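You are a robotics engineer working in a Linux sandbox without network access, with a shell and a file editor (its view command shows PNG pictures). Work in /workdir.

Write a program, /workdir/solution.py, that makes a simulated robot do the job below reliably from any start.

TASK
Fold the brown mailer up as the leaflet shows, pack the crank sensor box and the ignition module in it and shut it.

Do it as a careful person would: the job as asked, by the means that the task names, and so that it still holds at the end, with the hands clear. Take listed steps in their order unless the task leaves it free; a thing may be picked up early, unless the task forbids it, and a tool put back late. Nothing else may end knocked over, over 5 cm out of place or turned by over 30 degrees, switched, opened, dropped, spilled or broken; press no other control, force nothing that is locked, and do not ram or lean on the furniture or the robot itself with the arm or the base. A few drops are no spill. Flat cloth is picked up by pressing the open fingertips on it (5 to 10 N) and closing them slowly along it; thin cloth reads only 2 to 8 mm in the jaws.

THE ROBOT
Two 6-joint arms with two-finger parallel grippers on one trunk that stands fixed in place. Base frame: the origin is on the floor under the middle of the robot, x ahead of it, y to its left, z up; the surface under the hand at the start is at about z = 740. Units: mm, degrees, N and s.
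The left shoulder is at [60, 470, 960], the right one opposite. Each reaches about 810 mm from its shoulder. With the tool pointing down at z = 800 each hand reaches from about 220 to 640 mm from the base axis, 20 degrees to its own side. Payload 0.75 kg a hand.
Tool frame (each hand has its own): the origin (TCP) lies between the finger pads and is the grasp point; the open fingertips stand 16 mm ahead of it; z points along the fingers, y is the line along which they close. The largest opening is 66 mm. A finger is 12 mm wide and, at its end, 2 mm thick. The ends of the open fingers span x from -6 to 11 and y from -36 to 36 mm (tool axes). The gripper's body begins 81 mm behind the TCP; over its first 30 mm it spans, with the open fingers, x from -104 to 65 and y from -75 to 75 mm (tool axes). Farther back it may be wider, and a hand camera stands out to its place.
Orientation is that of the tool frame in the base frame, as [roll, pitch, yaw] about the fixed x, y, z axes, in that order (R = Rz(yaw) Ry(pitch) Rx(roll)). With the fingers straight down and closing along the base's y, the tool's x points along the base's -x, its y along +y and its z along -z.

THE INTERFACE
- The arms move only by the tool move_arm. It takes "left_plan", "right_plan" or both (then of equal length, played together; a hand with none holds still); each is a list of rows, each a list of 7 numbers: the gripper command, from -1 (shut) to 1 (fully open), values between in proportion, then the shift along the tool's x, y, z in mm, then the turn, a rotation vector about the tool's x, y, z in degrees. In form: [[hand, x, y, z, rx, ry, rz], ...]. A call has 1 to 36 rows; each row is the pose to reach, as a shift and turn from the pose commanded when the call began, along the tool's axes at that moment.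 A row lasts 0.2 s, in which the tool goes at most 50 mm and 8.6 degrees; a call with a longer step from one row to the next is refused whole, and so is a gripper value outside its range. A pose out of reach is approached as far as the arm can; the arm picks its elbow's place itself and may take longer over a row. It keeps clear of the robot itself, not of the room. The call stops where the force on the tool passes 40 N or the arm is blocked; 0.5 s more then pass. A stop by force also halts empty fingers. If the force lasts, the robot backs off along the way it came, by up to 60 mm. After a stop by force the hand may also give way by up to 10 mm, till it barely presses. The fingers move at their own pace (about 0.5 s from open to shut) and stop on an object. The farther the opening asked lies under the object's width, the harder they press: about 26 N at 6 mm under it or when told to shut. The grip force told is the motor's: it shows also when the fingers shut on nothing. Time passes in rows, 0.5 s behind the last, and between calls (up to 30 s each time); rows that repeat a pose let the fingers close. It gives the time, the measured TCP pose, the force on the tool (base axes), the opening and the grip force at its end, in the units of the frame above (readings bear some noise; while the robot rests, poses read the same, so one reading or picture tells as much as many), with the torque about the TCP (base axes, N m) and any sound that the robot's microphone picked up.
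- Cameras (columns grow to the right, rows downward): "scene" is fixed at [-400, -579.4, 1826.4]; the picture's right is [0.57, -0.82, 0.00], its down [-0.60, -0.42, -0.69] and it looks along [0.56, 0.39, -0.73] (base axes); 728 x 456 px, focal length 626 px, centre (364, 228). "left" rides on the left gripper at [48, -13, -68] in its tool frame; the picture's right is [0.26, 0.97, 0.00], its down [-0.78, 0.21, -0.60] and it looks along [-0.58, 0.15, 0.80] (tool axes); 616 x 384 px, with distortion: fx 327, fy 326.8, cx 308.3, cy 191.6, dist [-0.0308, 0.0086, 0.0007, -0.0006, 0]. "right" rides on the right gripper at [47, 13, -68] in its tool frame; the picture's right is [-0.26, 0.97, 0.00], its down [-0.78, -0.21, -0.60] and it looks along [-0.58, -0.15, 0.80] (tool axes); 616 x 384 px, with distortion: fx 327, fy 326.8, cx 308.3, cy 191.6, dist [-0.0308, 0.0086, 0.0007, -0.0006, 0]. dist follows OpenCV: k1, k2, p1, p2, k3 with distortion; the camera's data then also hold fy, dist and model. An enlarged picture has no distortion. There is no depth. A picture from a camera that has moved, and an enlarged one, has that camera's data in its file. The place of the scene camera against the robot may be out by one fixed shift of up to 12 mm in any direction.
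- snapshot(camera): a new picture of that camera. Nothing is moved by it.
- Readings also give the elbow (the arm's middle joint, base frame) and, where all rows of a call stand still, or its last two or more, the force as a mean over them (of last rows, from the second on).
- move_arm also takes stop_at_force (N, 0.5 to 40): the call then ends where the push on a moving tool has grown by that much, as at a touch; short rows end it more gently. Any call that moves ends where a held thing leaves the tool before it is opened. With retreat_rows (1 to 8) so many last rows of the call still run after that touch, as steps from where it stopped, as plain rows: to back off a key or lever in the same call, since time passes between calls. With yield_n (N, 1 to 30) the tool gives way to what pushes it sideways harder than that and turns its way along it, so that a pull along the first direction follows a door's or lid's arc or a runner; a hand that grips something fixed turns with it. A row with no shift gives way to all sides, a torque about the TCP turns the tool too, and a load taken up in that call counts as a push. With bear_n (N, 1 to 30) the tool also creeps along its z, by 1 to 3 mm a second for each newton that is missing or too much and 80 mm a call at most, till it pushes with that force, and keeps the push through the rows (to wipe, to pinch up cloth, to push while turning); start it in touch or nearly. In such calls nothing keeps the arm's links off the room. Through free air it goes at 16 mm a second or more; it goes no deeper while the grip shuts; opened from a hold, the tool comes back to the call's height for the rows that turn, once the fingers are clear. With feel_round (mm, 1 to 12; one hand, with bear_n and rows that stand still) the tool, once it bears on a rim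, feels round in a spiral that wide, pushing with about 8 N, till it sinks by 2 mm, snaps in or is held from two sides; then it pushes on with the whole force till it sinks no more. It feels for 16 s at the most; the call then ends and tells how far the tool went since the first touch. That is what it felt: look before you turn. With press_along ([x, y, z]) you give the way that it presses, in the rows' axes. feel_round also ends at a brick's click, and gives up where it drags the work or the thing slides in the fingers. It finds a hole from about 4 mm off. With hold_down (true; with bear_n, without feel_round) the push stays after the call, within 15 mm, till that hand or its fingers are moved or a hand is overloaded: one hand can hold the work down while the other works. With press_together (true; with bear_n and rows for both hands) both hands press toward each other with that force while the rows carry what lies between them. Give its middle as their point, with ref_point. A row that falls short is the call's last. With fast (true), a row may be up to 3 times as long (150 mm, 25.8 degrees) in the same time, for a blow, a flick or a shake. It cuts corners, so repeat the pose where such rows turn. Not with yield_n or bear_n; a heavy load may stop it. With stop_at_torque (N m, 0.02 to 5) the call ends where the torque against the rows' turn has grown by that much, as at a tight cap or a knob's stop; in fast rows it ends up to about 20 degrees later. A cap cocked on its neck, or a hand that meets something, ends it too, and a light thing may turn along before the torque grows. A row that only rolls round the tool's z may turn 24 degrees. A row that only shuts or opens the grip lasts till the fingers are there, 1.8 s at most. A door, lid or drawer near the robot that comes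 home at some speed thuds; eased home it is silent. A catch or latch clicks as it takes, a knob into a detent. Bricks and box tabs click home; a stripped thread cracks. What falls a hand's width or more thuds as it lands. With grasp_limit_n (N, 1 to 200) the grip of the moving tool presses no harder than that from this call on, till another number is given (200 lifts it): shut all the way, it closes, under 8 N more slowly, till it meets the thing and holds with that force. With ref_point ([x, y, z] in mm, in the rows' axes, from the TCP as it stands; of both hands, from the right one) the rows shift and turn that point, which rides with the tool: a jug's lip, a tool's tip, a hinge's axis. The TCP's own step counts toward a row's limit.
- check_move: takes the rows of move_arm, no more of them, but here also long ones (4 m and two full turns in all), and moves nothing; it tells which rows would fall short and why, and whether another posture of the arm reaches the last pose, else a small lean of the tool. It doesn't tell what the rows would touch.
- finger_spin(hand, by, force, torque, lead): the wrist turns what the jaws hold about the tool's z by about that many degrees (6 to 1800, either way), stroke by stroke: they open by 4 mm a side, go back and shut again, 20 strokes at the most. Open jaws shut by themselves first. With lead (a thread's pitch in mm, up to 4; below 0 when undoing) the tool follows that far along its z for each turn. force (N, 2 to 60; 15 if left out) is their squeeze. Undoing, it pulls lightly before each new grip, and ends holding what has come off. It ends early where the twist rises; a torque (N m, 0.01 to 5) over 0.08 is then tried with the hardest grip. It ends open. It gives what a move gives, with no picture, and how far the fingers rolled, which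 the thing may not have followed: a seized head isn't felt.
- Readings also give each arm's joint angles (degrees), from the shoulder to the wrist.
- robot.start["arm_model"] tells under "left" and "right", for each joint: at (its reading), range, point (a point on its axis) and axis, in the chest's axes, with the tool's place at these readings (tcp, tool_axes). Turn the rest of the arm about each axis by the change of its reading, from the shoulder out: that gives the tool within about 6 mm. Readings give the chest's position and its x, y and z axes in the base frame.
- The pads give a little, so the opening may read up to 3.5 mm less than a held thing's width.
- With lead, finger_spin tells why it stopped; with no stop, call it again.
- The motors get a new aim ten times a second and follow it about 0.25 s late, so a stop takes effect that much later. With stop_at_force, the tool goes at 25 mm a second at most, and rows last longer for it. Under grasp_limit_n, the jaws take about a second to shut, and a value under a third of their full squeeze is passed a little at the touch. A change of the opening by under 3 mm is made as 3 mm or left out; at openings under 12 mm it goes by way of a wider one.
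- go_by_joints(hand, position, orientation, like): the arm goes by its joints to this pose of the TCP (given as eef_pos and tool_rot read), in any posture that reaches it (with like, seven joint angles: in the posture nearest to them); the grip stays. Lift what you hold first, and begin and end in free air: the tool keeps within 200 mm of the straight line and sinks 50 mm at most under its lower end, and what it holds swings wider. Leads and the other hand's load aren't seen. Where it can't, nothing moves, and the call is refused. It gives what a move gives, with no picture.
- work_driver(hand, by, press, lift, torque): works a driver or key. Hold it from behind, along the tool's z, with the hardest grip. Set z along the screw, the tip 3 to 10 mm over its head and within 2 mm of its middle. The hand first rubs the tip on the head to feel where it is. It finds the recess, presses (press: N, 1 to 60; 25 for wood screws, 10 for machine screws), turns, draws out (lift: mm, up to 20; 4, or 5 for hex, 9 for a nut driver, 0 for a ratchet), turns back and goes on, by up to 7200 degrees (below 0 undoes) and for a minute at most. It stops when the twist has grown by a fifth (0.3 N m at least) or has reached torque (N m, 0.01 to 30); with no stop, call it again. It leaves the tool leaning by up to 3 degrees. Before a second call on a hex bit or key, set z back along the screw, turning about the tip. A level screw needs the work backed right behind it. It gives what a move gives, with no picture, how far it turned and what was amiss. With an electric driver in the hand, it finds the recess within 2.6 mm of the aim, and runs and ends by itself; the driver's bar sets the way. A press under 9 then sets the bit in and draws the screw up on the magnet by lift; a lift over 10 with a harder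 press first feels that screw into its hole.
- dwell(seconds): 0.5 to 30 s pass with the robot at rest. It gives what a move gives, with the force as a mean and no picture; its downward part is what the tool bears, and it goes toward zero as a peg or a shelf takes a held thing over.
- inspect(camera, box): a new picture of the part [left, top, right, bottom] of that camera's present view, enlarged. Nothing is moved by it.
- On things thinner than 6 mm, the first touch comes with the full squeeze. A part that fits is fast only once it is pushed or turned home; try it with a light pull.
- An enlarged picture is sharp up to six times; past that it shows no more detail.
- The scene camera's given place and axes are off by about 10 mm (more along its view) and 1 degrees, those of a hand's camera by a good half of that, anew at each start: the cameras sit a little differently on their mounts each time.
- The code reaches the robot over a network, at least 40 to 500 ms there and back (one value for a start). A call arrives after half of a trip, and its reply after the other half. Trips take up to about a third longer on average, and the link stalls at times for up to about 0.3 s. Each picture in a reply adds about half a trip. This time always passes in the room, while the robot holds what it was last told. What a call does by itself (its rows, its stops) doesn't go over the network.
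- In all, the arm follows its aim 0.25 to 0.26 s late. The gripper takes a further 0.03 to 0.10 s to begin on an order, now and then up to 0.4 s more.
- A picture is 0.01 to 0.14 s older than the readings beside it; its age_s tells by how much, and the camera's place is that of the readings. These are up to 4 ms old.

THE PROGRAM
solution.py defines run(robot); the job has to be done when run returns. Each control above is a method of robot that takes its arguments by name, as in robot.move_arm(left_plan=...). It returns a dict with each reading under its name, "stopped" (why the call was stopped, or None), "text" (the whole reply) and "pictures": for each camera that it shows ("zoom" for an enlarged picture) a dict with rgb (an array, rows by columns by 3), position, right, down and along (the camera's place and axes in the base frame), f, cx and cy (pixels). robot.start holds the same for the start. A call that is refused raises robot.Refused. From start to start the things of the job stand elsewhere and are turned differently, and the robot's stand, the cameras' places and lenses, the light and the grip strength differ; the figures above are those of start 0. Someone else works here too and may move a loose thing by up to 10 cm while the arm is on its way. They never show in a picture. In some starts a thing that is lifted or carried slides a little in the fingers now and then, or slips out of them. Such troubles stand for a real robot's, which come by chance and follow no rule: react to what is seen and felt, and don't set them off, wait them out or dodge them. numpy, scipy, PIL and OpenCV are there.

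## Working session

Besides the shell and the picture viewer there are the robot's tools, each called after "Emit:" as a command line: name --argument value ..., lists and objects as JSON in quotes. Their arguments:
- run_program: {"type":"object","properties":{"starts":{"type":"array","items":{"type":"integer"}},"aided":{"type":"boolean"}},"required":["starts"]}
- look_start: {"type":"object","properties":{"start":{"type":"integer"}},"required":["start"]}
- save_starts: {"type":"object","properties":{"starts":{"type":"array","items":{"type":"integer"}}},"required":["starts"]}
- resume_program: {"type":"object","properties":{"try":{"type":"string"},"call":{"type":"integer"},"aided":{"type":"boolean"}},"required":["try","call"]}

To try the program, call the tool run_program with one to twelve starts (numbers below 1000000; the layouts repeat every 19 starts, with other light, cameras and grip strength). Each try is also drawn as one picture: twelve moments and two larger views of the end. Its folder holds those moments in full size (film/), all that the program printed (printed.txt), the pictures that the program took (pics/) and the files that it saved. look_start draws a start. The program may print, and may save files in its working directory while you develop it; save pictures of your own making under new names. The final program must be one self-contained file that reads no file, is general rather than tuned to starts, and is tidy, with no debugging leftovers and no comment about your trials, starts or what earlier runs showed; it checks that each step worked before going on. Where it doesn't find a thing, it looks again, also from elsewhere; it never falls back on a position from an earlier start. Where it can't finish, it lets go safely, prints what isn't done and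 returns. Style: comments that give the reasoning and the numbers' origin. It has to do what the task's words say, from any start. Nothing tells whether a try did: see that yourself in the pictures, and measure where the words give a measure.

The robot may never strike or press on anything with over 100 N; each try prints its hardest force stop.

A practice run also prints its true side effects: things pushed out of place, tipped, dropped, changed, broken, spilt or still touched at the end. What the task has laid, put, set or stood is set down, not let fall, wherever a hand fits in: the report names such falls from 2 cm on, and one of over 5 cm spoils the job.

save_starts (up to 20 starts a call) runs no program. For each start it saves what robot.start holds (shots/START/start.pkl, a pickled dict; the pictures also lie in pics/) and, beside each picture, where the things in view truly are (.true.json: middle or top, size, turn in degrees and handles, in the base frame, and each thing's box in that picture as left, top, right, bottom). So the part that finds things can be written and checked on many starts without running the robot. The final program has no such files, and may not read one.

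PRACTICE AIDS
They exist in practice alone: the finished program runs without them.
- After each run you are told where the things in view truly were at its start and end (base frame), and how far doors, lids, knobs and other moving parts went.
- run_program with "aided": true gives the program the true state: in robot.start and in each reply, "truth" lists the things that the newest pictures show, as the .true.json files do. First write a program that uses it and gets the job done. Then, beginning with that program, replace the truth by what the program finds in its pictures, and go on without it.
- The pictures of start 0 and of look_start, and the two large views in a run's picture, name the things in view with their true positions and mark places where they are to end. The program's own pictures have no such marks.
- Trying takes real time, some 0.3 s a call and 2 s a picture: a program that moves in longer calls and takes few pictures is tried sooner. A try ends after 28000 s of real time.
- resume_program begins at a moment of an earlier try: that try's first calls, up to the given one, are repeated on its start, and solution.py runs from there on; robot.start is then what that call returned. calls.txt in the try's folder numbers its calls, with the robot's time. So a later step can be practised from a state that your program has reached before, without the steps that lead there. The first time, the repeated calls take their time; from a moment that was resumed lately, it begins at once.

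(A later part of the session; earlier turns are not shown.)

```bash
cd /workdir; ls; ls src dev; wc -l src/*
```

```text
build.py
dev
lg.sh
log.txt
mk.sh
mont.py
pics
runs
shots
solution.py
src
start0
dev:
a2.py
a3.py
a4.py
a5.py
clear.py
ctl.py
design.py
dry.py
dry2.py
e1.py
e10.py
e11.py
e12.py
e13.py
e14.py
e15.py
e16.py
e17.py
e18.py
e19.py
e2.py
e20.py
e21.py
e22.py
e23.py
e24.py
e25.py
e3.py
e4.py
e5.py
e6.py
e7.py
e8.py
e9.py
env.py
flat.py
hooks.py
kin.py
lib0.py
load.py
model.py
mv.py
mv2.py
ops.py
rect.py
sol_050.py
t_cal.py
t_cal2.py
t_cal3.py
tr.py

src:
a_base.py
b_rig.py
c_mailer.py
d_vision.py
e_survey.py
f_steps.py
g_items.py
h_run.py
  183 src/a_base.py
  226 src/b_rig.py
  135 src/c_mailer.py
  198 src/d_vision.py
  239 src/e_survey.py
  428 src/f_steps.py
  170 src/g_items.py
  144 src/h_run.py
 1723 total
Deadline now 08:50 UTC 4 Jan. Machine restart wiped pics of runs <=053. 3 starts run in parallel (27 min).
Run 053 (12,0,8): 12: wing misread 8 (true 13) -> lifted again to 43 -> front crease failed 3x (blank slid -y). 0: go_by_joints refused after right back ear. 8: both sides CLICKED, but fitter misread the rolled left side.
```

```bash
cd /workdir; cat src/a_base.py src/b_rig.py src/c_mailer.py
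```

```text
"""Fold a roll-end mailer, pack the crank sensor box and the ignition module, and shut it.

The leaflet's order is kept: front and back wall, ears, side walls (rolled in till their tabs click),
then packing, tuck flap and wings, and the lid. One hand holds the card down while the other folds.
A crease springs back by about two fifths, so whatever has to stand by itself is bent well past its
place. The arms are first calibrated against the flat blank; after that the hand cameras measure the
mailer's place and its fold angles between the steps, and a step that fell short is done again.

Units are mm, degrees, N and s. Most poses are given in the mailer's frame: origin on the table under
the middle of its floor, x toward the lid, y to the left, z up. "side" is +1 for left, -1 for right.
"""
import re
from functools import partial
from typing import NamedTuple

import cv2
import numpy as np
from scipy.ndimage import map_coordinates
from scipy.optimize import least_squares
from scipy.spatial.transform import Rotation

TABLE = 740.0  # height of the table top, from the robot's description
SIDES = (1, -1)
TRIES = 3  # for each step


class Failed(Exception):
    """A step could not be done."""


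class Blocked(Failed):
    """A hand met something or could not reach; the step may be tried again."""


# ---------------------------------------------------------------------------------------- geometry

def vec(*values):
    return np.array(values, float)


X, Y, UP, ZERO = vec(1, 0, 0), vec(0, 1, 0), vec(0, 0, 1), vec(0, 0, 0)
norm = np.linalg.norm
ramp = np.interp


def sin_cos(angle):
    return np.sin(np.radians(angle)), np.cos(np.radians(angle))


def atan(y, x):
    return np.degrees(np.arctan2(y, x))


def wrap(angle, period=360):
    return (angle + period / 2) % period - period / 2


def rx(angle):
    s, c = sin_cos(angle)
    return np.array([[1, 0, 0], [0, c, -s], [0, s, c]])


def ry(angle):
    s, c = sin_cos(angle)
    return np.array([[c, 0, s], [0, 1, 0], [-s, 0, c]])


def rz(angle):
    s, c = sin_cos(angle)
    return np.array([[c, -s, 0], [s, c, 0], [0, 0, 1]])


def from_rotvec(turn):
    return cv2.Rodrigues(np.radians(turn))[0]


def to_rotvec(rot):
    return Rotation.from_matrix(rot).as_rotvec(degrees=True)


def about(centre, rot, point):
    return centre + rot @ (point - centre)


def aim(heading, pitch, spin=0):
    """Tool axes with the fingers heading that way, `pitch` below level. Without spin the jaws close
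    sideways and the camera hangs underneath."""
    return rz(heading) @ ry(pitch + 90) @ rz(spin)


class Pose(NamedTuple):
    """The point between the fingertips, the tool's axes, the jaws' gap and the force that the hand is
    to exert. None keeps the present value."""
    tip: np.ndarray = None
    rot: np.ndarray = None
    gap: float = None
    push: np.ndarray = None

    def moved(self, shift):
        return self._replace(tip=self.tip + shift)

    def pushing(self, force):
        return self._replace(push=force)

    def finger(self, toward):
        """The tip of the finger that lies on the `toward` side."""
        jaw = self.rot[:, 1]
        return self.tip + jaw * np.sign(jaw @ toward) * (self.gap / 2 + 0.3)


def finger_at(point, rot, gap, toward, push=None):
    """The pose that puts the tip of the finger on the `toward` side at `point`."""
    return Pose(point - Pose(ZERO, rot, gap).finger(toward), rot, gap, push)


def blend(a, b, share):
    return Pose(a.tip + share * (b.tip - a.tip), a.rot @ from_rotvec(share * to_rotvec(a.rot.T @ b.rot)),
                a.gap + share * (b.gap - a.gap), a.push + share * (b.push - a.push))


def steps_between(a, b, step, turn):
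    return max(1, int(np.ceil(max(norm(b.tip - a.tip) / step, norm(to_rotvec(a.rot.T @ b.rot)) / turn))))


# -------------------------------------------------------------------------------------- kinematics
# Links and joint ranges are those of robot.start["arm_model"]; its fixed third joint is left out.

LOWEST = vec(-175, -104, 2, -175, -105, -175)
HIGHEST = vec(175, 70, 178, 175, 126, 175)
UPPER_ARM, FOREARM, HAND = vec(60, 0, 300), 300.0, 199.7
FLANGE = ry(90)
TIP = vec(3.3, 0, 16)  # middle of the fingertips' end edges, in the tool frame
OPEN = 66.0


def shoulder(side):
    return vec(60, 470 * side, 960)


def chain(side, q):
    """TCP, tool axes, and each joint's place and axis."""
    yawed = rz(-side * q[0])
    upper = yawed @ ry(q[1])
    fore = upper @ ry(q[2] - 90)
    rolled = fore @ rx(-side * q[3])
    bent = rolled @ ry(q[4])
    base = shoulder(side)
    elbow = base + upper @ UPPER_ARM
    wrist = elbow + FOREARM * fore[:, 0]
    places = np.array([base, base, elbow, wrist, wrist, wrist])
    axes = np.array([-side * UP, yawed[:, 1], yawed[:, 1], -side * fore[:, 0], rolled[:, 1], -side * bent[:, 0]])
    return wrist + HAND * bent[:, 0], bent @ rx(-side * q[5]) @ FLANGE, places, axes


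def solve_joints(side, tcp, rot, near):
    """Joint angles for a tool pose, with the wrist posture nearest to `near`; None beyond reach."""
    wrist = tcp - HAND * rot[:, 2] - shoulder(side)
    span, upper = norm(wrist), norm(UPPER_ARM)
    if span > upper + FOREARM - 0.5:
        return None
    crank = atan(UPPER_ARM[0], UPPER_ARM[2])
    at_shoulder = np.degrees(np.arccos((upper ** 2 + span ** 2 - FOREARM ** 2) / (2 * upper * span)))
    at_elbow = np.degrees(np.arccos((upper ** 2 + FOREARM ** 2 - span ** 2) / (2 * upper * FOREARM)))
    yaw = atan(wrist[1], wrist[0])
    lean, bend = atan(norm(wrist[:2]), wrist[2]) - at_shoulder - crank, 180 - at_elbow + crank
    m = (rz(yaw) @ ry(lean + bend - 90)).T @ rot @ FLANGE.T
    roll, pitch, spin = atan(m[1, 0], -m[2, 0]), atan(norm(m[1:, 0]), m[0, 0]), atan(m[0, 1], m[0, 2])
    options = [vec(-side * yaw, lean, bend, -side * wrap(roll + flip), sign * pitch, -side * wrap(spin + flip))
               for flip, sign in ((0, 1), (180, -1))]
    return min(options, key=lambda q: np.abs(q - near).sum())


def joint_torques(side, q, push):
    """N m at each joint from the arm's own weight, and from a force exerted at the fingertips."""
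    tcp, rot, places, axes = chain(side, q)

    def moments(point, force):
        return (np.cross(point - places, force) * axes).sum(1) / 1000

    links = ((0.8, (places[1] + places[2]) / 2 + 30 * UP, 2), (0.7, (places[2] + places[3]) / 2, 3),
             (0.85, places[3] + rot @ vec(-10, 0, 85), 6))  # kg, centre, number of joints that carry it
    weight = sum(moments(centre, -9.81 * kg * UP) * (np.arange(6) < carried) for kg, centre, carried in links)
    return weight, moments(tcp + rot @ TIP, push)


# ------------------------------------------------------------------------------------------ motion
# The servos act as springs with friction, so each command is led by what the joint will give way.
# The figures are fitted to the difference between commanded and read joint angles.

SAG = vec(0, 0.16, 0.16, 1.0, 0.5, 0)  # degrees per N m of the arm's weight
SOFTNESS = vec(0.5, 0.2, 0.22, 1.25, 0.6, 2.0)  # degrees per N m of a push
FRICTION = vec(0.26, 0.6, 0.4, 0.1, 0.1, 0.35)  # degrees by which a moving joint trails
USUAL_POSTURE = vec(50, 10, 90, 0, 60, 0)
MAX_ROWS, ROW_STEP, ROW_TURN = 36, 49, 8.5  # just inside move_arm's limits


class Arm:
    """One arm. Its methods take and give poses in the mailer's frame; `goal` is in the base frame."""

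    def __init__(self, rig, side):
        self.rig, self.side = rig, side
        self.name = "left" if side > 0 else "right"
        self.errors = np.zeros(12)  # joint offsets, then shift and turn of the camera on its mount
        self.cast = np.ones(3)  # the colour in which its camera shows grey
        tcp, rot = self.read_tool()
        position, axes = camera_pose(rig.reply["pictures"][self.name])
        self.mount = rot.T @ (position - tcp), rot.T @ axes
        self.goal = Pose(gap=self.gap)
        self.trail = []  # the way that the hand came since its last jump
        self.hold = None  # the function by which it is holding the card down
        self.take_over(1.0)

    @property
    def other(self):
        return self.rig.arms[-self.side]

    @property
    def gap(self):
        return self.rig.reply[self.name + "_gripper_width"]

    @property
    def aimed(self):
        return self.rig.mailer.to_local(self.goal)

    @property
    def actual(self):
        return self.rig.mailer.to_local(self.true_pose(self.read_joints()))

    def read_tool(self):
        reply = self.rig.reply
        return (vec(*reply[self.name + "_eef_pos"]),
                Rotation.from_euler("xyz", reply[self.name + "_tool_rot"], degrees=True).as_matrix())

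    def read_joints(self, tool=None):
        """The tool's pose is read more finely than the joints, so these are solved from it."""
        rough = np.delete(vec(*self.rig.reply[self.name + "_joint angles"]), 2)
        fine = solve_joints(self.side, *(tool or self.read_tool()), rough)
        return rough if fine is None else fine

    def true_pose(self, q):
        tcp, rot = chain(self.side, q + self.errors[:6])[:2]
        return Pose(tcp + rot @ TIP, rot, self.gap, ZERO)

    def joints_for(self, pose, near=USUAL_POSTURE):
        """What the motors must read for a pose in the base frame; None if the arm cannot take it."""
        q = solve_joints(self.side, pose.tip - pose.rot @ TIP, pose.rot, near)
        if q is None or np.any(q < LOWEST) or np.any(q > HIGHEST):
            return None
        return q - self.errors[:6]

    def reaches(self, pose):
        return self.joints_for(self.rig.mailer.to_base(pose)) is not None

    def take_over(self, sagged):
        """Carry on from where the arm is; `sagged` is the share of its sag that it has gone through."""
        self.q = self.read_joints()
        self.goal = self.true_pose(self.q)._replace(gap=self.goal.gap)
        self.lead, self.trim, self.windup = np.zeros(6), np.zeros(6), np.zeros(6)
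        weight = joint_torques(self.side, self.q, ZERO)[0]
        self.command = Pose(*chain(self.side, self.q - sagged * SAG * weight)[:2], self.goal.gap, ZERO)

    def command_for(self, pose):
        """Advance the servo model to this pose, and give the TCP command that brings the hand there."""
        q = self.joints_for(pose, self.q)
        weight, load = joint_torques(self.side, q, pose.push)
        travel, windup = q - self.q, SOFTNESS * load
        # Friction opposes the motion, or the growing push in a joint that stands still.
        urge = travel + (windup - self.windup) * np.exp(-np.abs(travel) / 0.1)
        self.lead = np.clip(self.lead + 4 * urge, -FRICTION, FRICTION)
        self.q, self.windup, self.goal = q, windup, pose
        return Pose(*chain(self.side, q - SAG * weight + self.lead + windup + self.trim)[:2], pose.gap, ZERO)

    def jump(self, pose):
        """Go through free air by the joints; the jaws stay as they are."""
        goal = self.rig.mailer.to_base(pose._replace(gap=self.goal.gap, push=ZERO))
        q = self.joints_for(goal)
        if q is None:
            raise Blocked(f"the {self.name} hand cannot reach")
        tcp, rot = chain(self.side, q - SAG * joint_torques(self.side, q, ZERO)[0])[:2]
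        self.rig.call("go_by_joints", hand=self.name, position=tcp.tolist(), like=np.insert(q, 2, 0).tolist(),
                      orientation=Rotation.from_matrix(rot).as_euler("xyz", degrees=True).tolist())
        if self.rig.reply["stopped"]:
            self.rig.recover([self])
            raise Blocked(f"the {self.name} hand was stopped on its way")
        self.q, self.goal, self.trail = q, goal, [goal]
        self.command = Pose(tcp, rot, goal.gap, ZERO)
        self.lead = np.clip(q - self.read_joints(), -FRICTION, FRICTION)
        self.trim, self.windup = np.zeros(6), np.zeros(6)

    def go(self, *poses, **how):
        self.rig.go({self: poses}, **how)

    def shift(self, by, **how):
        self.go(Pose(self.aimed.tip + by), **how)

    def grip(self, gap, hold=2, **how):
        """The jaws run ahead of the arm, so where that matters they get a call of their own."""
        self.go(Pose(gap=gap), hold=hold, **how)

    def settle(self, tolerance=1.0):
        """In free air: take out what the servo model missed."""
        for _ in range(3):
            if norm(self.actual.tip - self.aimed.tip) < tolerance:
                return
            miss = self.q - self.read_joints()
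            off = np.abs(miss) > vec(0.05, 0.05, 0.07, 0.15, 0.15, 0.5)  # each about 0.5 mm at the tips
            already_led = np.sign(miss) * self.lead > 0.9 * FRICTION
            self.trim = np.clip(self.trim + 0.8 * miss * off * already_led, -1, 1)
            self.lead = np.where(off, np.sign(miss) * FRICTION, self.lead)
            self.go(Pose(), hold=1)

    def retrace(self):
        """Back out the way that the hand came, which is known to be free."""
        way = [self.rig.mailer.to_local(pose.pushing(ZERO)) for pose in self.trail[::-1]]
        if way:
            self.go(*way)
            self.trail = self.trail[:1]

    def look(self):
        picture = self.rig.call("snapshot", camera=self.name)["pictures"][self.name]
        return View(self, picture)


class Rig:
    """Both arms, the latest readings and what is known of the mailer."""

    def __init__(self, robot):
        self.robot, self.reply = robot, robot.start
        self.mailer = Mailer()
        self.arms = {side: Arm(self, side) for side in SIDES}
        self.left, self.right = self.arms[1], self.arms[-1]
        self.clicks = 0
        self.room = None  # how far ahead the table is known to be free: the leaflet stands beyond the flat blank

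    def call(self, control, **arguments):
        try:
            reply = getattr(self.robot, control)(**arguments)
        except self.robot.Refused as refusal:
            raise Blocked(f"{control} was refused: {refusal}") from None
        if "left_eef_pos" in reply:
            self.reply = reply
        self.clicks += str(reply.get("heard", "")).count("click")
        dev_call(self, control, arguments, reply)  #DEV
        return reply

    def wait(self, seconds):
        self.call("dwell", seconds=seconds)

    def go(self, plans, step=25, turn=6, hold=0, **options):
        """Move one hand or both through lists of poses, by at most `step` and `turn` a row."""
        paths = {arm: [arm.goal] for arm in plans}
        corners = {arm: [] for arm in plans}
        for poses in zip(*plans.values()):
            for arm, pose in zip(plans, poses):
                given = self.mailer.to_base(pose)
                corners[arm].append(Pose(*(old if new is None else new for new, old in zip(given, paths[arm][-1]))))
            count = max(steps_between(paths[arm][-1], corners[arm][-1], step, turn) for arm in plans)
            for arm, path in paths.items():
                path += [blend(path[-1], corners[arm][-1], (i + 1) / count) for i in range(count)]
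        for arm, path in paths.items():
            q = arm.q
            for pose in path[1:]:
                q = arm.joints_for(pose, q)
                if q is None:
                    raise Blocked(f"the {arm.name} hand cannot reach")
        self.follow({arm: path[1:] + path[-1:] * hold for arm, path in paths.items()}, options)

    def follow(self, paths, options):
        arms = list(paths)
        ahead = list(zip(*paths.values()))
        while ahead:
            rows, ends = {arm: [] for arm in arms}, []
            for poses in ahead:
                targets = {arm: arm.command_for(pose) for arm, pose in zip(arms, poses)}
                starts = {arm: (rows[arm] or [arm.command])[-1] for arm in arms}
                count = max(steps_between(starts[arm], targets[arm], ROW_STEP, ROW_TURN) for arm in arms)
                for arm in arms:
                    rows[arm] += [blend(starts[arm], targets[arm], (i + 1) / count) for i in range(count)]
                ends.append(len(rows[arms[0]]))
                if ends[-1] > MAX_ROWS - 6 or any(norm(to_rotvec(arm.command.rot.T @ targets[arm].rot)) > 150
                                                  for arm in arms):
                    break
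            plans = {}
            for arm in arms:
                tcp, rot = arm.command[:2]
                plans[arm.name + "_plan"] = [
                    [float(np.clip(2 * row.gap / OPEN - 1, -1, 1)), *(rot.T @ (row.tip - tcp)).tolist(),
                     *to_rotvec(rot.T @ row.rot).tolist()] for row in rows[arm]]
            stopped = self.call("move_arm", **plans, **options)["stopped"]
            row = re.search(r"row (\d+)", stopped or "")
            done = int(np.searchsorted(ends, int(row.group(1)))) if row else len(ends)
            for index, arm in enumerate(arms):
                arm.command = rows[arm][-1]
                arm.trail += [poses[index] for poses in ahead[:done]]
            ahead = ahead[done:]
            if stopped:
                self.recover(arms)
                # Card that springs out from between the jaws counts as a lost load, but does no harm.
                if "held thing" not in stopped:
                    raise Blocked(stopped)

    def recover(self, moving):
        """A stop cancels both hands' commands, so a hand that was holding the card must press again."""
        pushes = {arm: arm.goal.push for arm in self.arms.values()}
        for arm, push in pushes.items():
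            arm.take_over(0.0 if push.any() else 0.5)
        for arm, push in pushes.items():
            if arm not in moving and push.any():
                self.follow({arm: [arm.goal.pushing(push / 2), arm.goal.pushing(push)]}, {})


# ------------------------------------------------------------------------------------- the mailer
# Its cut was measured in calibrated pictures of the flat blank. Corners are (x, y) while it lies flat.

CARD = 3.0  # thickness
PRESSED_CARD = 2.5  # the height read where a fingertip pad presses on it with 12 N
FRONT_HINGE, BACK_HINGE = vec(-54, 0, 1.5), vec(54, 0, 1.5)
EAR_HINGE_Y, WING_HINGE_Y, SIDE_HINGE_Y = 89.8, 82.0, 93.3
RIM = 64.5  # height of the creases along the top of the walls
LID_HINGE, LID_LENGTH = vec(54, 0, RIM), 104.6


class Panel(NamedTuple):
    parent: object
    hinge: np.ndarray  # a point on its crease
    out: np.ndarray  # from the crease toward its free edge
    corners: np.ndarray


def cut_panels():
    def mirrored(half):
        return half + [(x, -y) for x, y in half[::-1]]

    def panel(parent, hinge, out, corners, scale=(1, 1)):
        return Panel(parent, hinge, out, np.array(corners, float) * scale)

    panels = {
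        "floor": panel(None, ZERO, X, mirrored([(-54, 93.3), (54, 93.3)])),
        "front": panel("floor", -54 * X, -X, mirrored([(-54, 89.8), (-117, 89.8), (-117, 10), (-110, 7), (-107, 1)])),
        "back": panel("floor", 54 * X, X, mirrored([(54, 89.8), (117, 89.8)])),
        "lid": panel("back", 117 * X, X, mirrored([(117, 82), (221.6, 82)])),
        "tuck": panel("lid", 221.6 * X, X, mirrored([(221.6, 77.5), (259, 77.5), (268, 75), (275, 68), (277.6, 59)]))}
    ear = [(57, 89.8), (115.3, 89.8), (114, 115), (100, 139), (61, 139), (57, 135)]
    wing = [(120, 82), (214, 82), (197, 135.5), (165, 135.5), (147, 123), (132, 109), (124, 97)]
    outer = [(-55.4, 93.3), (55.4, 93.3), (55.4, 156.3), (-55.4, 156.3)]
    top = [(-51.5, 156.3), (51.5, 156.3), (51.5, 162.9), (-51.5, 162.9)]
    inner = [(51.5, 162.9), (48.7, 223.3), (39, 223.3), (36.5, 226.5), (20, 226.5), (17.5, 223.3)]
    inner += [(-x, y) for x, y in inner[::-1]]
    for side in SIDES:
        out = side * Y
        panels["front ear", side] = panel("front", EAR_HINGE_Y * out, out, ear, (-1, side))
        panels["back ear", side] = panel("back", EAR_HINGE_Y * out, out, ear, (1, side))
        panels["wing", side] = panel("lid", WING_HINGE_Y * out, out, wing, (1, side))
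        panels["outer", side] = panel("floor", SIDE_HINGE_Y * out, out, outer, (1, side))
        panels["top", side] = panel(("outer", side), 156.3 * out, out, top, (1, side))
        panels["inner", side] = panel(("top", side), 162.9 * out, out, inner, (1, side))
    return panels


PANELS = cut_panels()


def map_panels():
    cells = np.full((600, 600), -1, np.int8)
    for index, panel in enumerate(PANELS.values()):
        cv2.fillPoly(cells, [np.int32(np.round(panel.corners[:, ::-1] + 300))], index)
    return cells


PANEL_MAP = map_panels()


def panel_at(points):
    """The number of the panel at each point of the flat blank; -1 beside it."""
    cells = np.int32(np.clip(points + 300.5, 0, 599))
    return PANEL_MAP[cells[..., 0], cells[..., 1]]


class Edges(NamedTuple):
    """Samples along all panels' edges in the flat blank."""
    points: np.ndarray
    normals: np.ndarray  # outward
    panels: np.ndarray
    creases: np.ndarray  # the panel whose crease a sample lies on; -1 on a cut


def sample_edges(spacing=4.0):
    names, samples = list(PANELS), []
    for index, (name, panel) in enumerate(PANELS.items()):
        turning = np.sign(cv2.contourArea(panel.corners.astype(np.float32), True))
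        for a, b in zip(panel.corners, np.roll(panel.corners, -1, 0)):
            length = norm(b - a)
            along = vec(*(b - a), 0) / length
            normal, count = turning * np.cross(along, UP), int((length - 4) / spacing)
            for i in range(count):  # corners are rounded: keep 2 mm off them
                point = vec(*a, 0) + along * (2 + (i + 0.5) / count * (length - 4))
                beyond = int(panel_at(point + 3 * normal))
                joined = beyond >= 0 and (names[beyond] == panel.parent or PANELS[names[beyond]].parent == name)
                samples.append((point, normal, index, max(index, beyond) if joined else -1))
    return Edges(*map(np.array, zip(*samples)))


EDGES = sample_edges()
ON_OUTLINE = panel_at(EDGES.points + 4 * EDGES.normals) < 0
OUTLINE = EDGES.points[ON_OUTLINE] + CARD * UP, EDGES.normals[ON_OUTLINE]


class Mailer:
    """Where the mailer stands, and how far each panel is folded."""

    def __init__(self):
        self.place = vec(0, 0, 0)  # x, y and yaw in the base frame
        self.angles = dict.fromkeys(PANELS, 0.0)

    @property
    def origin(self):
        return vec(*self.place[:2], TABLE)

    @property
    def axes(self):
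        return rz(self.place[2])

    def state(self, changed=()):
        """The place and all angles in one vector, with some angles changed."""
        return vec(*self.place, *{**self.angles, **dict(changed)}.values())

    def distance(self, place):
        """How far the corners of its floor are from where they would be at another place, at most."""
        return norm(self.place[:2] - place[:2]) + 108 * abs(np.radians(self.place[2] - place[2]))

    def outline(self):
        """Points round the blank as it lies flat, in the base frame."""
        return self.origin + OUTLINE[0] @ self.axes.T

    def to_base(self, pose):
        tip, rot, gap, push = pose
        axes = self.axes
        return Pose(None if tip is None else self.origin + axes @ tip, None if rot is None else axes @ rot, gap,
                    None if push is None else axes @ push)

    def to_local(self, pose):
        back = self.axes.T
        return Pose(back @ (pose.tip - self.origin), back @ pose.rot, pose.gap,
                    None if pose.push is None else back @ pose.push)
```

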